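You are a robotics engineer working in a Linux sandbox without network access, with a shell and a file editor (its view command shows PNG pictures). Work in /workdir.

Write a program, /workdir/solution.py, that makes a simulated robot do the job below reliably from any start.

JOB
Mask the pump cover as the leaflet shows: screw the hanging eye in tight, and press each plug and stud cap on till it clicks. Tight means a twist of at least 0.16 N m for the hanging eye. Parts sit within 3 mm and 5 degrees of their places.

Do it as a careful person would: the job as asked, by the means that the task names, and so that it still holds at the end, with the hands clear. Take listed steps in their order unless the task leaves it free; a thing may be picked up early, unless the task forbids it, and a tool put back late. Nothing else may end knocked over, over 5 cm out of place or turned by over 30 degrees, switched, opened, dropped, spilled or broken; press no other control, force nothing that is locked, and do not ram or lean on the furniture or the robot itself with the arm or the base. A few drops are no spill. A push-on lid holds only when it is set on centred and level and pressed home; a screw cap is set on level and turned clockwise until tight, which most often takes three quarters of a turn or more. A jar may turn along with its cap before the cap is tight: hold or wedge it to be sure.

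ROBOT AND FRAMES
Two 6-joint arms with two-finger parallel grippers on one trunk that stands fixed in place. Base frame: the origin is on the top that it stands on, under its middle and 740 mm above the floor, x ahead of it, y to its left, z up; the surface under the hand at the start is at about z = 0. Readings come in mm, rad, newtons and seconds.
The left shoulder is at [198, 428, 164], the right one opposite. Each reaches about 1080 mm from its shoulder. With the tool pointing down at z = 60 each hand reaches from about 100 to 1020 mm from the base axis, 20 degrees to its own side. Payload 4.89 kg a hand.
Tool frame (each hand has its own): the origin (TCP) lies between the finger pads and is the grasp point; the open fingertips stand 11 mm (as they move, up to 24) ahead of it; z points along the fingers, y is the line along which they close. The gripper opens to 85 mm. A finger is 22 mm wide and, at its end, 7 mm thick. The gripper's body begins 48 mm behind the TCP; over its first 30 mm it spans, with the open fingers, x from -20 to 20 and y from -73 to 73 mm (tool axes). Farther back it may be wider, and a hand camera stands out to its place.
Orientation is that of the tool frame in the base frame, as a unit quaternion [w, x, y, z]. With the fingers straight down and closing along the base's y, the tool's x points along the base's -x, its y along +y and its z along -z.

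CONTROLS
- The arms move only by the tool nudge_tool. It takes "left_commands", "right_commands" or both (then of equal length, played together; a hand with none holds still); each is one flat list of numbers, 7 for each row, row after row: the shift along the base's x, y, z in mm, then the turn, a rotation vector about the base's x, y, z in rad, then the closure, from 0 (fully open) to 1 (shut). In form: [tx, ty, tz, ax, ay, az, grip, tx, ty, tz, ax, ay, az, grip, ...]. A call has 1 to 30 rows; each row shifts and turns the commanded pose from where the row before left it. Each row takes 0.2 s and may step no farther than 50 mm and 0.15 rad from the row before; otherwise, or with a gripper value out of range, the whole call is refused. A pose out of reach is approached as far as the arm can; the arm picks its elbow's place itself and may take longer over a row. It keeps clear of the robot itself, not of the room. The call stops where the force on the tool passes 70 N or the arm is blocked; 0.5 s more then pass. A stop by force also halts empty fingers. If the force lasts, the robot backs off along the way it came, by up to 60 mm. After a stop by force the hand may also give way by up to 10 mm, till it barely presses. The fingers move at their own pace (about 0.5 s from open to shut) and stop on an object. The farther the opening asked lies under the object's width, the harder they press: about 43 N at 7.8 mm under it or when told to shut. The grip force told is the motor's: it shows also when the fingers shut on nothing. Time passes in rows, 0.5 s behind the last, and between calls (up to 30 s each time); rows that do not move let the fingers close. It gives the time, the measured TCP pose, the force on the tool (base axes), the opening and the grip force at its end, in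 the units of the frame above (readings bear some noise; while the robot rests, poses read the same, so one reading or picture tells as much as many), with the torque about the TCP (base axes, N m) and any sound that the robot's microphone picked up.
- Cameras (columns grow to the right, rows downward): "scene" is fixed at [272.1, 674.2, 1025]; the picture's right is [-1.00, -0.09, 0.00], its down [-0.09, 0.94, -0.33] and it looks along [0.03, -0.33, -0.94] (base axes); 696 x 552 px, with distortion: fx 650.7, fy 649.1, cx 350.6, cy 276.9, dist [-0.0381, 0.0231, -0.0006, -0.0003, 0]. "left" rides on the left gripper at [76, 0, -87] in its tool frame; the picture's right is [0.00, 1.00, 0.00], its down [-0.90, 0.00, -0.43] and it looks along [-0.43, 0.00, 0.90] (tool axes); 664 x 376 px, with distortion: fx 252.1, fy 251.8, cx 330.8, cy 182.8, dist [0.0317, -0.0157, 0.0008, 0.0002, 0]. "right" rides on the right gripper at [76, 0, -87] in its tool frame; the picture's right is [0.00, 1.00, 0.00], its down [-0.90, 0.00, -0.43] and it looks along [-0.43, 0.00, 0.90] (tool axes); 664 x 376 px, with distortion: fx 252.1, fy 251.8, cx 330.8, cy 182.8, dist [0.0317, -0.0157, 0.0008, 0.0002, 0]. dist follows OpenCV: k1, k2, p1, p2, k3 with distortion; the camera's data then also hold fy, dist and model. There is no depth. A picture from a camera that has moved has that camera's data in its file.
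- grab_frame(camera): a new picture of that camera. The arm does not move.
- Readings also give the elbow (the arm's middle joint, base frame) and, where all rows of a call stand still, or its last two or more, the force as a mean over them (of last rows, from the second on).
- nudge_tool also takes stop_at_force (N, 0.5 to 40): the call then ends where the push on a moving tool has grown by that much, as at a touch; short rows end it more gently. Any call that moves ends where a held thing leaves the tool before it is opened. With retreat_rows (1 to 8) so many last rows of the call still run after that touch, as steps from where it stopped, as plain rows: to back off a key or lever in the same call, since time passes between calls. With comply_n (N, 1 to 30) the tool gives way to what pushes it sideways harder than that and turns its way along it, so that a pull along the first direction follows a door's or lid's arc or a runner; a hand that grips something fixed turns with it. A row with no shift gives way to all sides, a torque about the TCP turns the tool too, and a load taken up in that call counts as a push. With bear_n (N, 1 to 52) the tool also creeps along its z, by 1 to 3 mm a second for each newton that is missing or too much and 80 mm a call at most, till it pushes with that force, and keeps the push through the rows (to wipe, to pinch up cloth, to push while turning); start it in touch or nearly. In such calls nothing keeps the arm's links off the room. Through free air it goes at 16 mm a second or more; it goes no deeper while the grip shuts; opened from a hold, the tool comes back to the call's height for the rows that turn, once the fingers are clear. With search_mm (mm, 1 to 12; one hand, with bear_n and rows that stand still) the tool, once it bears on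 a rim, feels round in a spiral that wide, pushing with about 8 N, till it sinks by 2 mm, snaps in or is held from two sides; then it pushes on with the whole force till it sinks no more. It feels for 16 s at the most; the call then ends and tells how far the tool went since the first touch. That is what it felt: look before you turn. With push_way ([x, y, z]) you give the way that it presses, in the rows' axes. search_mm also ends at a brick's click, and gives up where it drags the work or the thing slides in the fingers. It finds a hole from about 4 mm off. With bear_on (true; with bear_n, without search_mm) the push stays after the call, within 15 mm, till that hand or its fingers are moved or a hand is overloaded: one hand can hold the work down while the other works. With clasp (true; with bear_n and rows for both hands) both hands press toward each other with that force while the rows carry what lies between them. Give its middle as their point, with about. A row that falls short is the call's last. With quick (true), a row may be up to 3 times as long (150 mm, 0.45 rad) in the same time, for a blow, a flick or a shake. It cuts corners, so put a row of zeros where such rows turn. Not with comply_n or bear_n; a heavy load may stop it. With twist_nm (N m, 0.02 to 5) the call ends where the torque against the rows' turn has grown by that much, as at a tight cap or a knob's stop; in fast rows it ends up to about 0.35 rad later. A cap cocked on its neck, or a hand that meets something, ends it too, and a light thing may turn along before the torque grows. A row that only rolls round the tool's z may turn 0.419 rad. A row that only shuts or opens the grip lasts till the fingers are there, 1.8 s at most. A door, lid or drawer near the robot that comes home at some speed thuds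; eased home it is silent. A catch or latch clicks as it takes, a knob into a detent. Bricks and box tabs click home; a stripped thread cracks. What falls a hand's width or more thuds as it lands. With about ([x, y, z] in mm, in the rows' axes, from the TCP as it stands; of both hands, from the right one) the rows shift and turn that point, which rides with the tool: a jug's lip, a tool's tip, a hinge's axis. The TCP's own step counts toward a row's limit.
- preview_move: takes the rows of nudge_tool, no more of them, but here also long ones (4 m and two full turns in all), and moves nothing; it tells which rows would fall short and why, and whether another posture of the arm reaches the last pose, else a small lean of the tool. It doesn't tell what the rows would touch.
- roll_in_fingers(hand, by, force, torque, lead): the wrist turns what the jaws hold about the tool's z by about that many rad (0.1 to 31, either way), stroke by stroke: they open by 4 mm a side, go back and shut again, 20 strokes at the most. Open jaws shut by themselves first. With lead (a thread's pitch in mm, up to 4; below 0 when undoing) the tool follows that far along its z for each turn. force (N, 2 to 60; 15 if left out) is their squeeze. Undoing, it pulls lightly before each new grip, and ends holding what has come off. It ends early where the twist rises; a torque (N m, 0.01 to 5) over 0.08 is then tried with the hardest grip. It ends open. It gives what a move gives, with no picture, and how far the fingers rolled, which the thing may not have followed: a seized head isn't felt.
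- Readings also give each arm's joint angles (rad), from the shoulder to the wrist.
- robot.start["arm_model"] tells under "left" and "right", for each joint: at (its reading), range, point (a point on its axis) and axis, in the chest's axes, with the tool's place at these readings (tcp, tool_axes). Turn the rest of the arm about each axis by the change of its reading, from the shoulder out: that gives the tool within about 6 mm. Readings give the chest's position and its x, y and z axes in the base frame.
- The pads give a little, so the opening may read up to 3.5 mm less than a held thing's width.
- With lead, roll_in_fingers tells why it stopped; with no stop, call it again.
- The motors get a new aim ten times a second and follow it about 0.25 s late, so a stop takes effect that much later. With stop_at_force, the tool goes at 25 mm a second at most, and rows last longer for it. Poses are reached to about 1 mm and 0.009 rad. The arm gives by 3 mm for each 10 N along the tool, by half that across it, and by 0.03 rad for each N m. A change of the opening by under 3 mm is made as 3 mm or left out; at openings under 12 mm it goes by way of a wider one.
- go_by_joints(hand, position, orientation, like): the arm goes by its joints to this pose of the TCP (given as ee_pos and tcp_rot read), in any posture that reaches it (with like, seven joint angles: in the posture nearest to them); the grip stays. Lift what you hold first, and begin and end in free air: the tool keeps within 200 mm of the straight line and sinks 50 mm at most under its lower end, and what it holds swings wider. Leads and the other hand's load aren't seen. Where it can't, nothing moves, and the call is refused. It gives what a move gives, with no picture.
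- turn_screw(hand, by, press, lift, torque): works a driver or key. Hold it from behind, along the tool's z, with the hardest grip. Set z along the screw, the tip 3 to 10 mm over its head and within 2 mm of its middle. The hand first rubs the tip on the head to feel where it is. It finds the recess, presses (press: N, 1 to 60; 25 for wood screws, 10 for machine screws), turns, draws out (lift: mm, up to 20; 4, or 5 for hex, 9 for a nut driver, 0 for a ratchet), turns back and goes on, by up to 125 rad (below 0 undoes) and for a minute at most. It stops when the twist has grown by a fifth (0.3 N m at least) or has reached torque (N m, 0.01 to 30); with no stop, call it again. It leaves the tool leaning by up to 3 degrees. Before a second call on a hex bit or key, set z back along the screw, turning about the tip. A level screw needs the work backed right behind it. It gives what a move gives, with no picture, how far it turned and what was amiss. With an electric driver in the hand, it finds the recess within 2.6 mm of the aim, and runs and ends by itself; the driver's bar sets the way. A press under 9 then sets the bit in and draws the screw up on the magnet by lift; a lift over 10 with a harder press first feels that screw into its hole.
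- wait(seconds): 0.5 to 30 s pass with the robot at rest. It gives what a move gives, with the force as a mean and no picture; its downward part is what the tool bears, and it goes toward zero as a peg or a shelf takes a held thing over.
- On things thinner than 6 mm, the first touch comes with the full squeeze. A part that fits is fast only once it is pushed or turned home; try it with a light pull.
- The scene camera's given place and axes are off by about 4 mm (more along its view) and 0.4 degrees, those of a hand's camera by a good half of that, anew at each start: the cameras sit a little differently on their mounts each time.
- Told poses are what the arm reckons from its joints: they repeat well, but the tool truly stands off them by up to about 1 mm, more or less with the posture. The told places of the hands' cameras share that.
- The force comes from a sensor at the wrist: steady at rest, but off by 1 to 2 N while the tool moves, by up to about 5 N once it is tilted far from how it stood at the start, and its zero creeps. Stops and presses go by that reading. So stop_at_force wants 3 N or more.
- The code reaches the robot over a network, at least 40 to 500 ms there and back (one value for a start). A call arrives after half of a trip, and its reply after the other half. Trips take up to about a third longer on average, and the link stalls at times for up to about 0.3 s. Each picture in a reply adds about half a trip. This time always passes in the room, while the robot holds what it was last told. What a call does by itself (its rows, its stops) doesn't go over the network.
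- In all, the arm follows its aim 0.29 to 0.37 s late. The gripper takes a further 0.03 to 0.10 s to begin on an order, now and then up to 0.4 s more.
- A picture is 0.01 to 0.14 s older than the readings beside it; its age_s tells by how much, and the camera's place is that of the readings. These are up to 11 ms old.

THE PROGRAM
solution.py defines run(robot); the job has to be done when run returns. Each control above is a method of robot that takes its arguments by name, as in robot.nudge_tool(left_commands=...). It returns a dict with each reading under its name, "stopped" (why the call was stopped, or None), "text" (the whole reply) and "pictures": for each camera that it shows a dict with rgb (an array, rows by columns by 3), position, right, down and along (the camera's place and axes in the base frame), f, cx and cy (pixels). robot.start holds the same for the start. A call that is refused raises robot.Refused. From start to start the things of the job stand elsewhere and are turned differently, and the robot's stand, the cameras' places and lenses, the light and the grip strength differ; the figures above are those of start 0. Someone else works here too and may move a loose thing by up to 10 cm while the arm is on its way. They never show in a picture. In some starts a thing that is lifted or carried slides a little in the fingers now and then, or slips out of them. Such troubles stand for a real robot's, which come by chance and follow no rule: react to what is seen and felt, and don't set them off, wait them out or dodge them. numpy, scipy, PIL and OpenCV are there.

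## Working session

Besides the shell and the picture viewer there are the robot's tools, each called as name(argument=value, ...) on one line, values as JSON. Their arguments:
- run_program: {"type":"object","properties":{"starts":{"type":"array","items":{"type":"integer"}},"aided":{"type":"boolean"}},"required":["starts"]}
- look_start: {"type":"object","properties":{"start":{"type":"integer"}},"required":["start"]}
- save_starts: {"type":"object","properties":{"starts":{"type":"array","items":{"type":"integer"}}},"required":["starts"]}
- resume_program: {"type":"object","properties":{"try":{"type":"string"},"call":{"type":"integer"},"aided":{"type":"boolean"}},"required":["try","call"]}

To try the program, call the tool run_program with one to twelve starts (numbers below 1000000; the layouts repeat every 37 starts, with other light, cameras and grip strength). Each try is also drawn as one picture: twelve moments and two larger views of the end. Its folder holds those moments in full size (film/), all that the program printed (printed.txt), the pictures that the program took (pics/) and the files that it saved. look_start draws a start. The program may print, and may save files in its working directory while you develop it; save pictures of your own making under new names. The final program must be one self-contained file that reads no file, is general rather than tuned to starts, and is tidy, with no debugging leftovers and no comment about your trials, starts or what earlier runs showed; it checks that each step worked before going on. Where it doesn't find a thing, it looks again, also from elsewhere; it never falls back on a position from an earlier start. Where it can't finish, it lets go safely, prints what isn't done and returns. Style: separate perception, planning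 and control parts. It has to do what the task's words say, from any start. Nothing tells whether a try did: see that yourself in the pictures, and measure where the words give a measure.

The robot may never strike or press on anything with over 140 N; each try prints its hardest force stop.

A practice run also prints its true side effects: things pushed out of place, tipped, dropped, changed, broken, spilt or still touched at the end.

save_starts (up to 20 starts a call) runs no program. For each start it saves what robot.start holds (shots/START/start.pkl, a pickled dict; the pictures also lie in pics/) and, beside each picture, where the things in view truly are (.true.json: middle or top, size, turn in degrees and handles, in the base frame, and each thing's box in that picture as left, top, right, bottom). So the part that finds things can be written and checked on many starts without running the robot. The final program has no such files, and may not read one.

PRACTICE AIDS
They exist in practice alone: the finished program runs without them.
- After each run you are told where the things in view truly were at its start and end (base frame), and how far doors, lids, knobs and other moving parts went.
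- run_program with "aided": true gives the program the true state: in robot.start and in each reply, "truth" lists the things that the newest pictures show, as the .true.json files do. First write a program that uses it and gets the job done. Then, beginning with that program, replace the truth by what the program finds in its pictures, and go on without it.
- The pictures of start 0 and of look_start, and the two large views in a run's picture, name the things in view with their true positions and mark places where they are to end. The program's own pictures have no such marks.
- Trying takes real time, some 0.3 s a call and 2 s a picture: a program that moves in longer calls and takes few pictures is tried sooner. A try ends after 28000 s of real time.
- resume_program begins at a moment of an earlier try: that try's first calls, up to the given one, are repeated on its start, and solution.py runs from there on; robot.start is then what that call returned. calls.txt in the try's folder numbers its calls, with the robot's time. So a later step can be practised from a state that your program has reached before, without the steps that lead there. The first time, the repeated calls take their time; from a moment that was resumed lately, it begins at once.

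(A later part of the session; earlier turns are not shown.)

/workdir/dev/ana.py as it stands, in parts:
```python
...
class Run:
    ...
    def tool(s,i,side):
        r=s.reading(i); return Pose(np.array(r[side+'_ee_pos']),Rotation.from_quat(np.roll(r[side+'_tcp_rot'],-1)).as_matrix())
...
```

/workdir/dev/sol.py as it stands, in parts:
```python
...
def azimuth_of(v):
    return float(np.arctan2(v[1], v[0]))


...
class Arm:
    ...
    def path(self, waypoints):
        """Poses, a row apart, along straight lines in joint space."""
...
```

```bash
cd /workdir && ls; ls keep | head -30; cat dev/ana.py
```

```text
dev
keep
pics
runs
shots
solution.py
start0
tmp
026_start10
026_start11
026_start12
026_start13
026_start14
026_start15
026_start16
026_start3
026_start6
026_start7
026_start8
026_start9
from data import *
KINDS={k.name:k for k in (EYE,)+COLOURED}
class Run:
    def __init__(s,d):
        s.d=d=glob.glob(f'/workdir/runs/{d}' if '_' not in d else '/workdir/runs/'+d.replace('_','_start'))[0]; s.log=pickle.load(open(d+'/log.pkl','rb')); s.obj=pickle.load(open(d+'/obj.pkl','rb'))
        fs=[f for f in sorted(glob.glob(d+'/pics/*.png') or glob.glob(d.replace('runs','keep')+'/*.png'),key=lambda f:int(f.split('/')[-1].split('_')[0])) if '/000_' not in f]
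        s.files=dict(zip([i for i,(n,a,r) in enumerate(s.log) if n=='grab_frame'],fs)); s.start=s.log[0][2]
    def reading(s,i):
        while 'left_ee_pos' not in s.log[i][2]: i-=1
        return s.log[i][2]
    def tool(s,i,side):
        r=s.reading(i); return Pose(np.array(r[side+'_ee_pos']),Rotation.from_quat(np.roll(r[side+'_tcp_rot'],-1)).as_matrix())
    def view(s,i):
        n,a,r=s.log[i]; side=a['camera']; p=dict(r['pictures'][side]); p['rgb']=cv2.imread(s.files[i])[...,::-1].copy(); m=Mount()
        c=[(j,x) for n,j,x in s.obj if n=='calibrate' and s.log[j][1].get('camera')==side]
        if c: m.step=([x for j,x in c if j<=i] or [c[0][1]])[-1][1]
        rd=s.reading(i); v=View(p,m,s.tool(i,side),rd[side+'_gripper_width'],Chain(side,s.start).solids(np.delete(rd[side+'_joint angles'],2))[:4]); v.truth=r.get('truth',[]); v.side=side; v.i=i
        return v
    def views(s,a,b): return [s.view(i) for i in s.files if a<=i<=b]
    def of(s,name): return [(i,x) for n,i,x in s.obj if n==name]
def outline(v,kind,P):
    return P((eye_outline(v,P) if kind is EYE else hull_outline(v,P,kind.profile))[0])
def label(im,t):
    im=im.copy(); cv2.putText(im,str(t),(3,14),0,.45,(255,255,0),1); return im
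```

```bash
cd /workdir && ls tries 2>/dev/null | tail -20; find . -name trace.txt | sort | tail -15
```

```text
./runs/023_start4/trace.txt
./runs/023_start5/trace.txt
./runs/023_start9/trace.txt
./runs/026_start10/trace.txt
./runs/026_start11/trace.txt
./runs/026_start12/trace.txt
./runs/026_start13/trace.txt
./runs/026_start14/trace.txt
./runs/026_start15/trace.txt
./runs/026_start16/trace.txt
./runs/026_start3/trace.txt
./runs/026_start6/trace.txt
./runs/026_start7/trace.txt
./runs/026_start8/trace.txt
./runs/026_start9/trace.txt
```

```bash
cd /workdir && tail -60 runs/026_start13/trace.txt | cut -c1-260; cat tmp/a13.py; cat tmp/a3.py
```

```text
[325] lead_in True off[-0.5  0.4 -9.4] F[ 3.2 -2.4  4.8] 
[333] fit_cover d[-0.  -0.9 -0. ] 0.13 s0.62 n342 
[333] standing_part <green [272.5 343.2  30.8] az79 el90 s0.78 l1.00> d[ 0.2 -1.2 -0.2] 
[333] pressing left [272.6 343.4  69.2] m0.7 lean0 
[342] press True 
[342] transfer right direct green[146.4 285.3   7. ] tilt32 slant58 w14/20 m8.0 
[361] fit_cover d[ 0.5  0.7 -0. ] 0.02 s0.75 n1155 
[361] calibrate [247.7 247.4  -0. ] yaw-135.36 s0.75 n1155 mount[-1.5 -1.4 -1.1] 
[370] review  
[370] inspect <green [146.1 285.3   7. ] az9 el0 s0.88 l0.63> 
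[370] transfer right direct green[146.1 285.3   7. ] tilt39 slant51 w14/20 m11.0 
[375] !! pick the fingers missed the stud cap
[378] transfer right relay green[146.1 285.3   7. ] tilt0 slant90 w14/20 m9.3 
[387] review  
[396] review  
[396] inspect <green [ 86.6 311.2   7. ] az59 el0 s0.83 l0.61> 
[396] transfer right relay green[ 86.6 311.2   7. ] tilt-32 slant122 w14/26 m9.1 
[396] laying [156.4 -19.2  27.6] m15.7 lean-32 (6s)
[401] !! travel no free way for the arm
[403] transfer right relay green[ 86.6 311.2   7. ] tilt39 slant129 w14/26 m7.0 
[412] review  
[412] inspect <green [ 86.6 311.1   7. ] az59 el0 s0.78 l0.63> 
[412] transfer right relay green[ 86.6 311.1   7. ] tilt39 slant129 w14/26 m7.1 
[412] laying [194.5  57.9  27. ] m15.7 lean39 (6s)
[412] !! travel no free way for the arm
[415] transfer left relay green[80.9 17.6  7.5] tilt-39 slant147 w15/21 m6.8 (6s)
[432] fit_cover d[-0.1  0.  -0. ] 0.13 s0.77 n1078 
[432] calibrate [247.6 247.4  -0. ] yaw-135.49 s0.77 n1078 mount[-1.2 -1.   0.5] 
[441] review  
[441] inspect <green [76.2 21.4  7. ] az140 el0 s0.87 l0.62> 
[441] !! transfer no way to take the stud cap
[444] transfer left relay green[ 86.6 311.1   7. ] tilt50 slant123 w30/42 m6.5 (6s)
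[453] review  
[453] inspect <green [ 86.5 311.    7. ] az59 el0 s0.87 l0.62> 
[453] transfer left relay green[ 86.5 311.    7. ] tilt50 slant123 w30/42 m6.5 
[453] laying [191.9  43.4  24.7] m15.7 lean50 (8s)
[459] !! pick a move fell short: out of reach
[461] !! withdraw a move fell short: out of reach
[463] !! withdraw a move fell short: out of reach
[465] !! withdraw a move fell short: out of reach
[467] !! withdraw a move fell short: out of reach
[469] !! withdraw a move fell short: out of reach
[471] !! withdraw a move fell short: out of reach
[473] !! withdraw a move fell short: out of reach
[475] !! withdraw a move fell short: out of reach
[477] !! withdraw a move fell short: out of reach
[479] !! withdraw a move fell short: out of reach
[481] !! withdraw a move fell short: out of reach
[483] !! withdraw a move fell short: out of reach
[485] !! withdraw a move fell short: out of reach
[487] !! withdraw a move fell short: out of reach
[489] !! withdraw a move fell short: out of reach
[491] !! withdraw a move fell short: out of reach
[493] !! withdraw a move fell short: out of reach
[495] !! withdraw a move fell short: out of reach
[497] !! withdraw a move fell short: out of reach
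[499] !! withdraw a move fell short: out of reach
[501] !! withdraw a move fell short: out of reach
[503] !! withdraw a move fell short: out of reach
[505] !! withdraw a move fell short: out of reach
import sys; sys.path.insert(0,'/workdir/dev')
from ana import *
R=Run(sys.argv[1]); side=sys.argv[4]
for i in range(int(sys.argv[2]),int(sys.argv[3])+1):
    n,a,r=R.log[i]
    if side+'_ee_pos' in r:
        e=named(r.get('truth',[]),'hanging eye'); T=R.tool(i,side)
        print(i,n[:4],T.p,f"az{np.degrees(azimuth_of(T.R[:,0])):.1f}",r[side+'_ft_force'],r[side+'_moment'],r[side+'_gripper_width'],(e[0]['centre'][2],e[0]['yaw']) if e else '',(r['stopped'] or '')[:22])
import sys; sys.path.insert(0,'/workdir/dev')
from ana import *
R=Run(sys.argv[1]); lo,hi=int(sys.argv[2]),int(sys.argv[3])
for i in range(lo,hi+1):
    n,a,r=R.log[i]
    if n=='grab_frame': print(i,'pic'); continue
    if n=='preview_move': continue
    side=([k.split('_')[0] for k in a if 'commands' in k] or [sys.argv[4] if len(sys.argv)>4 else 'left'])[0]
    rows=np.reshape(a.get(side+'_commands',[0]*7),(-1,7)); o={k:v for k,v in a.items() if 'commands' not in k}
    heard=[l for l in r['text'].splitlines() if l.startswith('heard')]
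    print(i,f"t{r['time']:.1f}",n[:5],len(rows),rows[:,:3].sum(0).round(1),f'rot{np.degrees(norm(rows[:,3:6],axis=1).sum()):.0f}',o or '',np.array(r[side+'_ee_pos']),'F',np.array(r[side+'_ft_force']),'w',r[side+'_gripper_width'],(r['stopped'] or '')[:50],*heard)
```

```bash
cd /workdir && cat runs/026_start14/trace.txt | cut -c1-220 | head -120
```

```text
[36] fit_cover d[1.9 1.8 0. ] 0.26 s0.82 n3299 
[36] calibrate [ 221.2 -314.9    0. ] yaw127.53 s0.82 n3299 mount[-1.2  0.9  1.8] 
[36] review <steel [197.4 -50.8   6.6] az-175 el-10 s0.48 l0.54> <red [ 314.5 -133.6   18. ] az0 el90 s0.81 l0.55> <blue [  51.  -223.5    7.4] az-86 el8 s0.68 l0.61> <blue [ 379.9 -234.1    7.4] az-109 el8 s0.79 l0.61> 
[36] transfer right direct steel[197.4 -50.8   6.6] tilt39 slant61 w36/48 m12.3 
[45] review  
[45] inspect <steel [198.  -51.5   6.6] az-172 el-10 s0.45 l0.56> 
[45] transfer right direct steel[198.  -51.5   6.6] tilt-39 slant61 w36/48 m13.3 
[51] pick w36.0 
[51] seating [ 196.  -334.3   62.7] m4.7 lean61 seat0 
[54] fit_cover d[-0.1 -0.7 -0. ] 0.17 s0.88 n68 
[56] lead_in True off[ 0.5  0.3 -0.2] F[ 4.1 -0.8 -0.5] 
[67] fit_cover d[-0.1  0.2  0. ] 0.08 s0.64 n898 
[67] standing_part <steel [ 179.8 -346.9   57.9] az-113 el90 s0.62 l1.00> d[ 0.   0.3 -0.1] 
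[67] sweep left tilt-15 end0 stroke90 m4.4 
[84] fit_cover d[ 0.3 -0.  -0. ] 0.19 s0.78 n1769 
[84] calibrate [ 221.3 -315.7   -0. ] yaw127.55 s0.78 n1769 mount[-0.8  0.  -0.4] 
[95] stroke False 0.10 F[0.3 1.7 0.1] w35.5 
[122] stroke False 0.10 F[0.2 1.1 0. ] w7.6 
[153] stroke False 0.11 F[0.4 1.8 0. ] w35.5 
[182] stroke False 0.13 F[ 0.8  1.8 -0.1] w7.6 
[197] stroke False 0.12 F[ 0.4  2.  -0.1] w35.5 
[222] stroke False 0.10 F[ 0.3  1.4 -0.5] w7.6 
[249] stroke False 0.10 F[ 0.   1.6 -0.5] w35.5 
[264] stroke False 0.09 F[ 0.   1.2 -0.1] w7.6 
[283] stroke False 0.09 F[-0.2  1.2  0. ] w35.5 
[306] stroke False 0.08 F[0.  1.4 0.2] w7.6 
[329] stroke False 0.08 F[ 0.2  1.2 -0.3] w35.5 
[344] stroke False 0.07 F[ 0.4  0.7 -0.7] w7.6 
[361] stroke False 0.13 F[ 0.2  1.7 -0.1] w35.5 
[396] stroke False 0.11 F[ 0.5  1.6 -1.1] w7.9 
[409] stroke False 0.08 F[ 0.5  1.6 -0.3] w35.5 
[436] stroke False 0.13 F[ 0.7  1.7 -0.3] w7.9 
[449] stroke True 0.22 F[ 0.2  0.1 -0.1] w35.5 
[451] screw -27.41330938091015 
[451] transfer right direct red[ 314.5 -133.6   18. ] tilt-12 slant12 w38/50 m16.5 
[468] fit_cover d[-0.3  0.7  0. ] 0.19 s0.67 n1609 
[468] calibrate [ 221.1 -315.     0. ] yaw127.36 s0.67 n1609 mount[-1.4  1.4  1.4] 
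[477] review  
[477] inspect <red [ 314.5 -134.7   17. ] az0 el90 s0.88 l0.56> 
[477] transfer right direct red[ 314.5 -134.7   17. ] tilt-12 slant12 w38/50 m16.5 
[484] pick w35.5 
[484] seating [ 236.4 -310.1   84.1] m4.9 lean-12 seat1 
[487] fit_cover d[-0.3  0.5 -0. ] 0.07 s0.59 n273 
[489] lead_in True off[-0.2  0.1 -0.3] F[ 0.7 -0.7 -0.1] 
[497] fit_cover d[-0.4  0.2 -0. ] 0.01 s0.58 n608 
[497] standing_part <red [ 229.2 -306.8   52.8] az-41 el84 s0.81 l1.00> d[-1.4  0.9 -1.2] 
[497] pressing right [ 233.9 -313.4   95.7] m-0.5 lean8 
[508] press True 
[508] transfer right direct blue[ 380.2 -234.5    7.4] tilt-24 slant58 w19/31 m15.3 
[517] review  
[517] inspect <blue [ 380.2 -234.4    7.4] az-108 el8 s0.87 l0.63> 
[517] transfer right direct blue[ 380.2 -234.4    7.4] tilt-24 slant58 w19/31 m15.3 
[523] pick w18.0 
[523] seating [ 277.2 -357.7   64.9] m4.7 lean58 seat2 
[526] fit_cover d[0.2 0.3 0. ] 0.19 s0.80 n167 
[528] lead_in True off[-0.4 -0.4 -0.5] F[ 2.8 -1.5 -0.1] 
[536] fit_cover d[0.7 0.4 0. ] 0.02 s0.54 n565 
[536] standing_part <blue [ 263.  -368.    43.3] az-85 el87 s0.75 l1.00> d[0.7 1.  0.4] 
[536] pressing right [ 263.  -368.6   82.3] m0.7 lean0 
[546] press True 
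[546] transfer right relay blue[  51.  -223.5    7.4] tilt-24 slant106 w19/31 m10.2 
[556] review  
[556] inspect <blue [  51.6 -223.9    7.4] az-86 el8 s0.81 l0.63> 
[556] transfer right relay blue[  51.6 -223.9    7.4] tilt-24 slant106 w19/31 m10.2 
[556] laying [ 311.2 -172.7   27.7] m15.6 lean-24 (5s)
[562] pick w18.0 
[569] lay <blue [ 318.1 -177.3    7.9] az150 el8 s0.81 l1.00> 
[569] transfer right direct blue[ 318.1 -177.3    7.9] tilt45 slant37 w19/31 m15.6 
[578] review  
[578] inspect <blue [ 317.8 -177.1    7.4] az150 el8 s0.80 l0.63> 
[578] transfer right direct blue[ 317.8 -177.1    7.4] tilt39 slant43 w19/31 m15.6 
[584] pick w18.0 
[584] seating [ 174.1 -245.    68.1] m5.1 lean-43 seat3 
[587] fit_cover d[-0.8 -1.9  0. ] 0.08 s0.62 n245 
[589] lead_in True off[ 0.1  0.7 -1.5] F[-0.3 -0.3  1. ] 
[597] fit_cover d[ 0.4  1.5 -0. ] 0.16 s0.63 n387 
[597] standing_part <blue [ 179.3 -261.3   41.8] az50 el88 s0.76 l1.00> d[-0.3  1.2 -1.1] 
[597] pressing right [ 176.8 -266.5   83.5] m-0.4 lean-8 
[612] press True 
[612] transfer right direct green[ 396.5 -493.2   20.1] tilt-45 slant57 w14/26 m15.8 (8s)
[621] review  
[621] inspect <green [ 396.5 -492.1   19. ] az118 el0 s0.82 l0.65> 
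[621] transfer right direct green[ 396.5 -492.1   19. ] tilt-24 slant66 w14/26 m15.2 
[627] pick w11.2 
[627] seating [ 249.3 -427.1   47.4] m5.4 lean66 seat5 
[630] fit_cover d[0.6 0.8 0. ] 0.05 s0.62 n167 
[633] feel_for_hole [ 250.6 -427.9   38.6] stopped in row 1 (right hand): it sank and bears again, or is held fro 
[633] lead_in True off[ 0.6 -1.7 -8.8] F[ 4.1 -2.2  0.8] 
[641] fit_cover d[-0.  -0.3  0. ] 0.04 s0.49 n469 
[641] standing_part <green [ 233.5 -413.6   31. ] az-64 el89 s0.78 l1.00> d[ 0.1 -0.2  0. ] 
[641] pressing left [ 230.2 -419.1   70.4] m-0.7 lean-8 
[646] !! travel no free way for the arm
[657] fit_cover d[-0.6 -1.5  0. ] 0.27 s0.74 n933 
[657] calibrate [ 221.3 -315.6    0. ] yaw127.58 s0.74 n933 mount[-0.7 -0.2 -0.8] 
[670] press True 
[670] transfer right direct green[ 517.3 -418.1    7. ] tilt-45 slant45 w14/26 m15.7 (3s)
[687] fit_cover d[-0.5  0.7 -0. ] 0.11 s0.68 n1158 
[687] calibrate [ 220.8 -314.9   -0. ] yaw127.48 s0.68 n1158 mount[-0.8  1.   1.9] 
[696] review  
[696] inspect <green [ 517.8 -418.2    7. ] az133 el0 s0.82 l0.63> 
[696] transfer right direct green[ 517.8 -418.2    7. ] tilt-45 slant45 w14/26 m15.7 
[702] pick w10.8 
[702] seating [ 211.4 -196.6   56.1] m5.4 lean45 seat6 
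[705] fit_cover d[ 0.3 -1.2 -0. ] 0.05 s0.75 n201 
[708] feel_for_hole [ 209.4 -197.3   48.6] None 
[708] lead_in True off[-2.4  0.5 -7.5] F[-7.2  4.2 -1.5] 
[716] fit_cover d[-1.   0.3 -0. ] 0.48 s0.72 n348 
[716] standing_part <green [ 207.2 -217.    31. ] az-8 el90 s0.74 l1.00> d[-2.1 -0.2  0. ] 
[716] pressing right [ 207.5 -216.6   69.2] m0.7 lean0 
[726] press True 
[726] transfer right direct green[ 503.3 -371.8    7. ] tilt-32 slant58 w14/26 m15.3 
[735] review  
[735] inspect <green [ 503.4 -371.8    7. ] az85 el0 s0.90 l0.63> 
[735] transfer right direct green[ 503.4 -371.8    7. ] tilt-32 slant58 w14/26 m15.3 
[741] pick w10.8 
[741] seating [ 321.4 -371.7   49.3] m5.4 lean58 seat4 
[744] fit_cover d[0.6 1.  0. ] 0.05 s0.72 n175 
[747] feel_for_hole [ 322.9 -371.6   47.8] None 
[747] lead_in True off[ 1.  -0.8 -1.5] F[-7.6 -6.9  6.5] 
[755] fit_cover d[1.4 0.  0. ] 0.28 s0.63 n369 
```

```bash
cd /workdir && export OMP_NUM_THREADS=1 && python3 tmp/a3.py 026_13 453 465 left; python3 tmp/a13.py 026_14 85 200 left | head -130
```

```text
453 pic
455 t932.4 nudge 7 [-34.4 129.8 -18.5] rot46  [ 89.6 301.   69.7] F [-1.7 -3.  -2.4] w 41.6 
456 pic
457 t935.7 nudge 9 [ -0.2   0.1 -45. ] rot0 {'stop_at_force': 6} [ 89.5 301.2  24.7] F [-1.7 -2.2 -2.5] w 41.6 
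458 t937.1 nudge 1 [0. 0. 0.] rot0  [ 89.5 301.2  24.8] F [-1.6 -2.5 -1.9] w 10.9 
459 t938.8 nudge 6 [ 0.  0. 45.] rot0  [ 89.2 301.4  38. ] F [-1.9 -2.4 -3.1] w 10.9 
460 t940.1 wait 1 [0 0 0] rot0 {'seconds': 0.5} [ 89.2 301.4  37.9] F [-1.7 -2.5 -3. ] w 10.9 
461 t941.3 nudge 4 [ 0.  0. 45.] rot0  [ 89.2 301.4  38. ] F [-1.7 -2.3 -3. ] w 10.9 
462 t942.7 wait 1 [0 0 0] rot0 {'seconds': 0.5} [ 89.2 301.4  38. ] F [-1.8 -2.3 -3. ] w 10.9 
463 t943.9 nudge 4 [ 0.  0. 45.] rot0  [ 89.2 301.4  38. ] F [-1.6 -2.3 -3.2] w 10.9 
464 t945.3 wait 1 [0 0 0] rot0 {'seconds': 0.5} [ 89.2 301.4  38. ] F [-1.8 -2.2 -3.1] w 10.9 
465 t946.5 nudge 4 [ 0.  0. 45.] rot0  [ 89.2 301.4  38. ] F [-1.7 -2.3 -3.1] w 10.9 
86 nudg [ 182.8 -345.3  112.4] az37.6 [1.5, 0.8, -0.2] [-0.06, 0.21, -0.01] 43.6 (50.0, -52.0) 
87 nudg [ 183.  -345.    67.6] az37.6 [1.2, 1.1, 0.4] [-0.12, 0.14, 0.0] 43.6 (50.0, -52.0) 
88 wait [ 183.  -345.    67.7] az37.6 [1.2, 0.8, 0.5] [-0.08, 0.13, 0.0] 43.6 (50.0, -52.0) 
89 nudg [ 183.  -345.    67.9] az37.8 [1.1, 0.5, 0.3] [-0.03, 0.12, -0.02] 35.5 (50.0, -52.0) 
90 nudg [ 183.9 -347.6   67.9] az0.3 [0.6, 1.2, 0.0] [-0.22, 0.08, 0.1] 35.5 (50.0, -90.0) 
91 wait [ 183.9 -347.6   67.9] az0.3 [0.6, 1.2, 0.3] [-0.19, 0.1, 0.08] 35.5 (50.0, -90.0) 
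92 nudg [ 183.8 -348.    67.9] az-5.4 [0.2, 2.3, 0.0] [-0.26, 0.05, 0.11] 35.5 (50.0, -96.0) 
93 wait [ 183.8 -348.    67.9] az-5.7 [0.1, 2.3, 0.1] [-0.25, 0.02, 0.11] 35.5 (50.0, -96.0) 
94 nudg [ 183.7 -348.2   67.6] az-10.1 [0.5, 2.0, -0.3] [-0.25, 0.06, 0.1] 35.5 (50.0, -100.0) 
95 wait [ 183.7 -348.2   67.6] az-10.1 [0.3, 1.7, 0.1] [-0.27, 0.06, 0.09] 35.5 (50.0, -100.0) 
96 nudg [ 183.7 -348.2   67.6] az-10.1 [0.1, 1.9, -0.3] [-0.25, 0.04, 0.06] 44.4 (50.0, -100.0) 
97 nudg [ 180.7 -341.8   76.8] az79.8 [1.0, 0.0, -0.4] [0.01, 0.11, -0.04] 44.4 (50.0, -100.0) 
98 nudg [ 180.7 -341.8   76.7] az79.8 [1.3, -0.1, -0.5] [0.03, 0.16, -0.06] 44.4 (50.0, -100.0) 
99 wait [ 180.7 -341.8   76.7] az79.8 [1.1, -0.3, -0.6] [0.05, 0.13, -0.05] 44.4 (50.0, -100.0) 
100 nudg [ 180.8 -341.8   76.8] az80.0 [1.0, -0.4, -0.3] [0.06, 0.07, -0.07] 7.6 (50.0, -100.0) 
101 nudg [ 185.5 -344.9   76.3] az28.2 [0.5, 1.2, -0.2] [-0.21, 0.03, -0.01] 7.6 (50.0, -151.0) stopped in row 8 (left
102 wait [ 185.5 -344.9   76.3] az28.3 [0.2, 1.3, -0.2] [-0.17, 0.02, 0.0] 7.6 (50.0, -151.0) 
103 nudg [ 185.7 -345.4   76.2] az22.8 [1.3, 0.0, -0.2] [-0.18, 0.11, 0.06] 7.6 (50.0, -157.0) 
104 wait [ 185.7 -345.4   76.2] az22.8 [1.5, 0.1, -0.2] [-0.22, 0.15, 0.05] 7.6 (50.0, -157.0) 
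105 nudg [ 185.5 -345.8   76.5] az17.8 [1.0, 0.9, -0.1] [-0.17, 0.1, 0.08] 7.6 (50.0, -162.0) 
106 wait [ 185.5 -345.8   76.5] az17.7 [0.5, 1.4, -0.1] [-0.19, 0.08, 0.08] 7.6 (50.0, -162.0) 
107 nudg [ 185.6 -346.1   76.5] az14.2 [1.2, 0.5, -0.2] [-0.19, 0.16, 0.08] 7.6 (50.0, -166.0) 
108 wait [ 185.6 -346.1   76.5] az14.2 [0.9, 0.5, -0.3] [-0.2, 0.11, 0.08] 7.6 (50.0, -166.0) 
109 nudg [ 185.8 -346.4   76.3] az10.7 [0.6, 0.5, -0.2] [-0.25, 0.05, 0.1] 7.6 (50.0, -169.0) 
110 wait [ 185.8 -346.4   76.3] az10.7 [0.1, 0.8, -0.2] [-0.23, 0.02, 0.09] 7.6 (50.0, -169.0) 
111 nudg [ 185.8 -346.7   76.3] az7.3 [0.5, 1.5, -0.7] [-0.22, 0.11, 0.07] 7.6 (50.0, -172.0) 
112 wait [ 185.8 -346.7   76.3] az7.3 [0.3, 2.0, -0.2] [-0.26, 0.08, 0.1] 7.6 (50.0, -172.0) 
113 nudg [ 185.8 -347.2   76.3] az4.8 [0.3, 1.0, -0.5] [-0.24, 0.09, 0.1] 7.6 (50.0, -175.0) 
114 wait [ 185.8 -347.2   76.3] az4.8 [0.2, 1.1, -0.3] [-0.25, 0.08, 0.1] 7.6 (50.0, -175.0) 
115 nudg [ 185.8 -347.4   76.3] az2.3 [0.3, 0.8, -0.6] [-0.23, 0.11, 0.09] 7.6 (50.0, -177.0) 
116 wait [ 185.8 -347.4   76.3] az2.3 [0.2, 0.9, -0.5] [-0.23, 0.1, 0.08] 7.6 (50.0, -177.0) 
117 nudg [ 185.7 -347.8   76.2] az-1.1 [0.2, 0.4, 0.0] [-0.24, 0.03, 0.11] 7.6 (50.0, 179.0) 
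118 wait [ 185.7 -347.8   76.2] az-1.1 [0.1, 0.6, -0.3] [-0.23, 0.04, 0.1] 7.6 (50.0, 179.0) 
119 nudg [ 185.6 -348.1   76.1] az-4.3 [0.9, 1.2, 0.0] [-0.24, 0.11, 0.1] 7.6 (50.0, 176.0) 
120 wait [ 185.6 -348.1   76.2] az-4.3 [0.4, 1.0, 0.2] [-0.24, 0.06, 0.1] 7.6 (50.0, 176.0) 
121 nudg [ 185.6 -348.3   76.3] az-6.8 [0.3, 1.4, -0.3] [-0.29, 0.01, 0.1] 7.6 (50.0, 173.0) 
122 wait [ 185.6 -348.3   76.3] az-6.8 [0.2, 1.1, 0.0] [-0.25, 0.04, 0.09] 7.6 (50.0, 173.0) 
123 nudg [ 185.6 -348.3   76.3] az-6.8 [0.2, 2.1, 0.0] [-0.27, 0.03, 0.06] 43.9 (50.0, 174.0) 
124 nudg [ 179.9 -343.4   67.5] az83.3 [0.9, -0.6, 0.5] [0.16, 0.09, -0.06] 43.9 (50.0, 174.0) 
125 nudg [ 179.9 -343.4   67.4] az83.1 [1.0, -0.4, 0.6] [0.12, 0.12, -0.05] 43.9 (50.0, 174.0) 
126 wait [ 179.9 -343.4   67.4] az83.1 [0.9, -0.2, 0.5] [0.08, 0.1, -0.05] 43.9 (50.0, 174.0) 
127 nudg [ 180.3 -343.9   67.8] az83.2 [4.0, -0.3, 0.2] [0.09, 0.1, -0.05] 35.5 (50.0, 173.0) 
128 nudg [ 182.7 -344.6   67.5] az46.0 [1.7, 0.5, -0.1] [-0.07, 0.11, -0.07] 35.5 (49.0, 136.0) stopped in row 7 (left
129 wait [ 182.7 -344.6   67.5] az46.2 [0.9, 0.7, 0.0] [-0.06, 0.09, -0.06] 35.5 (49.0, 136.0) 
130 nudg [ 183.  -344.8   67.5] az40.5 [0.6, 0.2, -0.1] [-0.04, 0.02, 0.05] 35.5 (49.0, 131.0) 
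131 wait [ 183.  -344.8   67.5] az40.4 [0.7, 0.2, 0.0] [-0.05, 0.03, 0.04] 35.5 (49.0, 131.0) 
132 nudg [ 183.  -345.4   67.6] az34.9 [0.8, 0.6, -0.2] [-0.07, 0.09, 0.05] 35.5 (49.0, 125.0) 
133 wait [ 183.  -345.4   67.6] az34.9 [0.9, 0.4, 0.0] [-0.08, 0.1, 0.04] 35.5 (49.0, 125.0) 
134 nudg [ 183.3 -345.7   67.5] az29.3 [0.3, 0.7, -0.2] [-0.16, 0.05, 0.08] 35.5 (49.0, 119.0) 
135 wait [ 183.2 -345.7   67.5] az29.3 [0.5, 0.5, -0.1] [-0.14, 0.04, 0.07] 35.5 (49.0, 119.0) 
136 nudg [ 183.4 -345.9   67.5] az25.4 [0.4, 0.8, -0.5] [-0.18, 0.06, 0.07] 35.5 (49.0, 115.0) 
137 wait [ 183.4 -345.9   67.5] az25.4 [0.8, 1.0, -0.5] [-0.2, 0.13, 0.05] 35.5 (49.0, 115.0) 
138 nudg [ 183.4 -346.    67.5] az20.1 [0.7, 0.7, -0.4] [-0.2, 0.07, 0.07] 35.5 (49.0, 110.0) 
139 wait [ 183.4 -346.    67.5] az20.1 [0.5, 0.6, -0.6] [-0.15, 0.05, 0.05] 35.5 (49.0, 110.0) 
140 nudg [ 183.5 -346.3   67.5] az15.3 [0.5, 1.3, 0.0] [-0.21, 0.05, 0.08] 35.5 (49.0, 105.0) 
141 wait [ 183.5 -346.3   67.5] az15.3 [0.0, 1.4, 0.2] [-0.2, 0.0, 0.07] 35.5 (49.0, 105.0) 
142 nudg [ 184.  -346.6   67.4] az11.1 [0.9, 1.0, -0.3] [-0.16, 0.09, 0.08] 35.5 (49.0, 101.0) 
143 wait [ 184.  -346.6   67.4] az11.1 [0.8, 0.8, -0.3] [-0.13, 0.11, 0.06] 35.5 (49.0, 101.0) 
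144 nudg [ 184.  -346.9   67.4] az6.7 [0.2, 1.1, -0.3] [-0.22, 0.02, 0.11] 35.5 (49.0, 97.0) 
145 wait [ 184.1 -346.9   67.4] az6.7 [0.1, 1.3, -0.3] [-0.23, 0.01, 0.1] 35.5 (49.0, 97.0) 
146 nudg [ 184.1 -347.1   67.3] az3.8 [0.0, 1.0, 0.8] [-0.19, 0.0, 0.08] 35.5 (49.0, 94.0) 
147 wait [ 184.1 -347.1   67.3] az3.8 [0.0, 1.0, 0.4] [-0.16, 0.02, 0.06] 35.5 (49.0, 94.0) 
148 nudg [ 183.8 -347.5   67.5] az-0.5 [0.4, 1.8, -0.5] [-0.29, 0.09, 0.1] 35.5 (49.0, 90.0) 
149 wait [ 183.8 -347.5   67.5] az-0.5 [0.5, 1.7, -0.4] [-0.26, 0.1, 0.09] 35.5 (49.0, 90.0) 
150 nudg [ 183.8 -347.7   67.5] az-3.8 [0.9, 1.7, -0.2] [-0.28, 0.1, 0.12] 35.5 (49.0, 86.0) 
151 wait [ 183.8 -347.7   67.5] az-3.8 [0.5, 1.7, -0.4] [-0.26, 0.09, 0.11] 35.5 (49.0, 86.0) 
152 nudg [ 183.8 -347.9   67.5] az-6.3 [0.7, 1.9, -0.2] [-0.26, 0.07, 0.11] 35.5 (49.0, 84.0) 
153 wait [ 183.8 -347.9   67.5] az-6.3 [0.4, 1.8, 0.0] [-0.25, 0.07, 0.1] 35.5 (49.0, 84.0) 
154 nudg [ 183.8 -347.9   67.5] az-6.3 [0.4, 2.1, -0.2] [-0.27, 0.08, 0.07] 44.4 (49.0, 84.0) 
155 nudg [ 180.5 -341.7   77. ] az84.0 [0.6, -0.4, 0.2] [0.08, 0.05, -0.05] 44.4 (49.0, 84.0) 
156 nudg [ 180.7 -341.8   77. ] az83.9 [0.4, 0.2, -0.1] [0.01, 0.02, -0.04] 44.4 (49.0, 84.0) 
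157 wait [ 180.7 -341.8   77. ] az83.9 [0.7, -0.2, -0.1] [0.06, 0.05, -0.05] 44.4 (49.0, 84.0) 
158 nudg [ 180.7 -341.7   77.2] az83.9 [0.5, 0.2, 0.6] [0.08, 0.02, -0.03] 7.6 (49.0, 84.0) 
159 nudg [ 185.  -344.7   76.8] az28.7 [1.5, 1.2, -0.5] [-0.17, 0.08, 0.02] 7.6 (49.0, 29.0) stopped in row 9 (left
160 wait [ 184.9 -344.7   76.8] az29.1 [0.8, 1.3, -0.2] [-0.18, 0.1, 0.02] 7.6 (49.0, 29.0) 
161 nudg [ 185.2 -345.2   76.8] az23.6 [1.1, 0.1, -0.3] [-0.19, 0.08, 0.09] 7.6 (49.0, 24.0) 
162 wait [ 185.2 -345.2   76.8] az23.6 [0.9, 0.0, -0.5] [-0.19, 0.06, 0.07] 7.6 (49.0, 24.0) 
163 nudg [ 185.2 -345.7   76.8] az19.3 [1.1, 0.6, 0.1] [-0.23, 0.1, 0.09] 7.6 (49.0, 20.0) 
164 wait [ 185.2 -345.7   76.8] az19.3 [0.8, 0.4, -0.3] [-0.19, 0.08, 0.07] 7.6 (49.0, 20.0) 
165 nudg [ 185.3 -346.1   76.8] az14.8 [0.5, 0.6, -0.3] [-0.27, 0.02, 0.11] 7.6 (49.0, 15.0) 
166 wait [ 185.3 -346.1   76.8] az14.8 [0.3, 0.8, -0.6] [-0.24, 0.04, 0.09] 7.6 (49.0, 15.0) 
167 nudg [ 185.6 -346.4   76.4] az11.9 [0.5, 1.4, -0.3] [-0.26, 0.09, 0.13] 7.6 (49.0, 12.0) 
168 wait [ 185.6 -346.4   76.4] az11.9 [0.4, 0.8, -0.3] [-0.21, 0.09, 0.11] 7.6 (49.0, 12.0) 
169 nudg [ 185.6 -346.7   76.4] az9.3 [0.2, 1.5, -0.8] [-0.25, 0.1, 0.09] 7.6 (49.0, 9.0) 
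170 wait [ 185.6 -346.7   76.4] az9.1 [0.3, 1.9, -0.6] [-0.26, 0.09, 0.1] 7.6 (49.0, 9.0) 
171 nudg [ 185.6 -346.9   76.4] az6.5 [0.4, 1.0, -0.5] [-0.25, 0.05, 0.1] 7.6 (49.0, 7.0) 
172 wait [ 185.6 -346.9   76.4] az6.5 [0.1, 1.1, -0.5] [-0.24, 0.04, 0.09] 7.6 (49.0, 7.0) 
173 nudg [ 185.7 -347.3   76.7] az3.4 [0.5, 1.1, 0.1] [-0.25, 0.09, 0.11] 7.6 (49.0, 4.0) 
174 wait [ 185.7 -347.3   76.7] az3.4 [0.5, 1.1, 0.0] [-0.21, 0.08, 0.09] 7.6 (49.0, 4.0) 
175 nudg [ 185.7 -347.6   76.7] az0.3 [0.0, 1.1, -0.2] [-0.23, 0.04, 0.1] 7.6 (49.0, 0.0) 
176 wait [ 185.7 -347.6   76.7] az0.3 [0.0, 1.1, -0.5] [-0.24, 0.05, 0.1] 7.6 (49.0, 0.0) 
177 nudg [ 185.5 -347.8   76.7] az-2.6 [0.4, 1.0, -0.7] [-0.22, 0.03, 0.12] 7.6 (49.0, -2.0) 
178 wait [ 185.5 -347.8   76.7] az-2.8 [0.2, 1.2, -0.5] [-0.24, 0.05, 0.12] 7.6 (49.0, -2.0) 
179 nudg [ 185.5 -348.    76.6] az-4.6 [-0.1, 1.9, -0.7] [-0.3, -0.01, 0.13] 7.6 (49.0, -4.0) 
180 wait [ 185.5 -348.    76.6] az-4.6 [-0.2, 1.9, -0.5] [-0.33, 0.01, 0.13] 7.6 (49.0, -4.0) 
181 nudg [ 185.4 -348.1   76.6] az-6.0 [1.0, 1.4, -0.2] [-0.3, 0.11, 0.13] 7.6 (49.0, -6.0) 
182 wait [ 185.4 -348.1   76.6] az-6.0 [0.8, 1.8, -0.1] [-0.28, 0.12, 0.12] 7.6 (49.0, -6.0) 
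183 nudg [ 185.4 -348.1   76.6] az-6.0 [0.6, 2.3, -0.2] [-0.3, 0.11, 0.09] 43.9 (49.0, -6.0) 
184 nudg [ 180.  -343.7   67.2] az84.5 [0.5, -0.5, -0.2] [0.11, 0.05, -0.02] 43.9 (49.0, -6.0) 
185 nudg [ 179.9 -343.7   67.4] az84.5 [0.8, -0.4, -0.2] [0.09, 0.09, -0.02] 43.9 (49.0, -6.0) 
186 wait [ 179.9 -343.7   67.4] az84.5 [0.8, -0.2, -0.1] [0.05, 0.08, -0.03] 43.9 (49.0, -6.0) 
187 nudg [ 180.3 -343.7   67.6] az84.6 [1.2, -0.2, -0.1] [0.04, 0.13, -0.03] 35.5 (49.0, -6.0) 
188 nudg [ 183.3 -347.    67.3] az8.1 [0.5, 0.8, 0.0] [-0.2, -0.02, 0.01] 35.5 (49.0, -82.0) stopped in row 12 (lef
189 wait [ 183.3 -347.    67.3] az8.2 [0.4, 1.6, -0.3] [-0.21, 0.04, 0.03] 35.5 (49.0, -82.0) 
190 nudg [ 183.3 -347.3   67.3] az2.9 [0.0, 1.4, -0.4] [-0.22, 0.05, 0.11] 35.5 (49.0, -88.0) 
191 wait [ 183.3 -347.3   67.3] az2.9 [0.1, 1.7, -0.4] [-0.26, 0.06, 0.11] 35.5 (49.0, -88.0) 
192 nudg [ 183.6 -347.7   67.4] az-0.6 [-0.3, 1.8, -0.3] [-0.25, -0.03, 0.11] 35.5 (49.0, -91.0) 
193 wait [ 183.6 -347.7   67.4] az-0.6 [0.0, 2.1, 0.0] [-0.27, 0.01, 0.11] 35.5 (49.0, -91.0) 
194 nudg [ 183.6 -347.9   67.3] az-3.6 [0.9, 1.7, -0.6] [-0.25, 0.12, 0.1] 35.5 (49.0, -94.0) 
195 wait [ 183.6 -347.9   67.3] az-3.6 [0.6, 2.0, -0.5] [-0.27, 0.12, 0.11] 35.5 (49.0, -94.0) 
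196 nudg [ 183.6 -348.1   67.3] az-6.7 [0.4, 2.0, 0.1] [-0.25, 0.02, 0.11] 35.5 (49.0, -97.0) 
197 wait [ 183.6 -348.    67.3] az-6.7 [0.4, 2.0, -0.1] [-0.28, 0.06, 0.11] 35.5 (49.0, -97.0) 
198 nudg [ 183.6 -348.1   67.3] az-6.7 [0.2, 2.1, -0.1] [-0.28, 0.03, 0.08] 44.4 (49.0, -97.0) 
199 nudg [ 180.8 -342.2   76.3] az83.7 [0.6, -0.6, -0.6] [0.08, 0.05, -0.05] 44.4 (49.0, -97.0) 
200 nudg [ 180.5 -342.1   76.3] az83.5 [0.7, -0.7, -0.7] [0.09, 0.06, -0.06] 44.4 (49.0, -97.0) 
```

```bash
cd /workdir && export OMP_NUM_THREADS=1 && for s in 3 6 7 8 9 10 11 13 15 16; do echo "== $s"; grep -E "stroke|screw" runs/026_start$s/trace.txt | awk '{printf "%s %s %s | ", $1,$3,$4} END {print ""}'; done; cat > tmp/a14.py <<'E'
import sys; sys.path.insert(0,'/workdir/dev')
from ana import *
for d in sys.argv[1:]:
    R=Run(d); print('==',d)
    for i,(n,a,r) in enumerate(R.log):
        if 'twist_nm' in a and r['stopped']:
            side=[k.split('_')[0] for k in a if 'commands' in k][0]
            out=[]
            for j in range(i-2,i+9):
                rr=R.log[j][2]
                if side+'_moment' in rr: out.append(f"{R.log[j][0][0]}{np.degrees(azimuth_of(R.tool(j,side).R[:,0])):.0f}:{rr[side+'_moment'][2]:.2f}/{rr[side+'_gripper_width']:.0f}")
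            print(i,' '.join(out))
E
python3 tmp/a14.py 026_3 026_6 026_7 026_8 026_9 026_10 026_11 026_13 026_15 026_16
```

```text
== 3
[89] right tilt0 | [112] False 0.04 | [118] False 0.03 | [124] False 0.03 | [130] False 0.02 | [136] False 0.04 | [142] False 0.03 | [148] False 0.03 | [154] False 0.03 | [169] True 0.23 | [171] -28.953625353584957  | 
== 6
[89] right tilt0 | [95] False 0.05 | [101] False 0.01 | [107] False 0.03 | [113] False 0.01 | [119] False 0.05 | [125] False -0.03 | [131] False 0.05 | [137] False 0.04 | [148] True 0.24 | [150] -28.575331963284086  | 
== 7
[67] left tilt0 | [73] False 0.05 | [79] False -0.00 | [85] False 0.03 | [91] False 0.01 | [97] False 0.04 | [103] False 0.05 | [109] False 0.03 | [115] False 0.03 | [130] True 0.24 | [132] -27.50727812991898  | 
== 8
[67] right tilt0 | [73] False 0.03 | [79] False 0.02 | [85] False 0.04 | [91] False 0.05 | [97] False 0.04 | [103] False 0.04 | [109] False 0.03 | [115] False 0.01 | [128] True 0.24 | [130] -28.38187904756272  | 
== 9
[68] left tilt0 | [74] False 0.05 | [80] False 0.02 | [86] False -0.01 | [92] False -0.00 | [98] False 0.00 | [104] False 0.01 | [110] False -0.00 | [116] False -0.01 | [133] True 0.23 | [135] -27.223582893161165  | [544] right tilt0 | [554] True 0.30 | [556] -8.46332882511764  | 
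== 10
[185] right tilt0 | [191] False 0.05 | [197] False 0.05 | [203] False 0.04 | [209] False 0.05 | [215] False 0.05 | [221] False 0.04 | [227] False 0.05 | [233] False 0.03 | [250] True 0.26 | [252] -28.57253254811551  | 
== 11
[68] right tilt0 | [91] False 0.02 | [97] False 0.05 | [103] False 0.02 | [109] False 0.02 | [115] False 0.02 | [121] False 0.02 | [127] False 0.01 | [133] False 0.03 | [144] True 0.23 | [146] -29.30666397939261  | [656] right tilt0 | [665] True 0.33 | [667] -4.2728837018339965  | 
== 13
[68] left tilt0 | [74] False 0.04 | [80] False 0.04 | [86] False 0.00 | [92] False 0.04 | [98] False 0.02 | [104] False 0.02 | [110] False 0.03 | [116] False 0.04 | [127] True 0.22 | [129] -27.80632711704098  | 
== 15
[90] left tilt0 | [96] False 0.03 | [102] False -0.01 | [108] False 0.00 | [114] False -0.01 | [120] False -0.01 | [126] False -0.01 | [132] False 0.03 | [145] True 0.22 | [147] -22.098693310929026  | 
== 16
[67] left tilt0 | [73] False 0.04 | [79] False 0.00 | [85] False 0.05 | [91] False 0.02 | [97] False 0.05 | [103] False 0.06 | [109] False 0.02 | [115] False 0.02 | [134] True 0.26 | [136] -27.686270304502866  | 
== 026_3
160 w-22:-0.01/44 n-22:0.00/8 n-119:-0.16/8 w-119:-0.15/8 n-124:0.20/8 w-124:0.16/8 n-126:0.21/8 w-126:0.22/8 n-127:0.23/8 w-127:0.18/8 n-129:0.26/8
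== 026_6
143 w-83:0.00/44 n-83:0.00/8 n-101:-0.14/8 w-101:-0.10/8 n-106:0.22/8 w-106:0.18/8 n-107:0.23/8 w-107:0.24/8 n-108:0.01/44 n-108:0.00/44
== 026_7
121 w-105:-0.01/44 n-105:0.01/8 n143:-0.11/8 w144:-0.13/8 n139:0.18/8 w139:0.16/8 n137:0.22/8 w137:0.18/8 n135:0.24/8 w135:0.20/8 n134:0.26/8
== 026_8
121 w-67:0.00/44 n-67:0.02/8 n-88:-0.18/8 w-88:-0.13/8 n-93:0.22/8 w-93:0.18/8 n-95:0.24/8 w-95:0.23/8 n-96:0.27/8 w-96:0.24/8 n-97:0.02/44
== 026_9
122 w-90:-0.01/44 n-90:-0.03/8 n163:-0.14/8 w163:-0.13/8 n158:0.17/8 w158:0.14/8 n155:0.20/8 w155:0.16/8 n152:0.23/8 w152:0.19/8 n151:0.23/8
551 w-29:0.02/44 n-29:-0.02/8 n-31:-0.26/8 w-30:-0.24/8 n-35:0.31/8 w-35:0.30/8 n-35:0.01/44 n-35:-0.02/44 n1:-0.07/85
== 026_10
239 w-68:0.01/44 n-68:-0.01/8 n-96:-0.15/8 w-95:-0.14/8 n-100:0.20/8 w-100:0.18/8 n-102:0.22/8 w-103:0.19/8 n-105:0.24/8 w-105:0.20/8 n-106:0.26/8
== 026_11
139 w-22:0.00/44 n-22:0.00/8 n-141:-0.12/8 w-140:-0.11/8 n-146:0.18/8 w-146:0.14/8 n-149:0.25/8 w-149:0.23/8 n-150:0.02/44 n-150:-0.03/44
662 w-149:0.04/44 n-149:0.03/8 n-150:-0.23/8 w-150:-0.20/8 n-155:0.33/8 w-155:0.33/8 n-155:0.05/44 n-155:0.01/44 n-179:0.04/85
== 026_13
122 w-105:-0.01/44 n-105:0.00/8 n124:-0.15/8 w124:-0.15/8 n119:0.20/8 w119:0.17/8 n117:0.23/8 w117:0.22/8 n116:0.00/44 n116:-0.01/44
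== 026_15
138 w-97:-0.02/44 n-97:0.02/8 n92:-0.17/8 w92:-0.16/8 n87:0.21/8 w87:0.16/8 n85:0.23/8 w85:0.21/8 n84:0.24/8 w84:0.22/8 n83:0.00/44
== 026_16
121 w-105:0.01/44 n-105:0.03/8 n134:-0.12/8 w134:-0.10/8 n130:0.23/8 w129:0.21/8 n128:0.21/8 w128:0.21/8 n127:0.23/8 w127:0.21/8 n126:0.24/8
```

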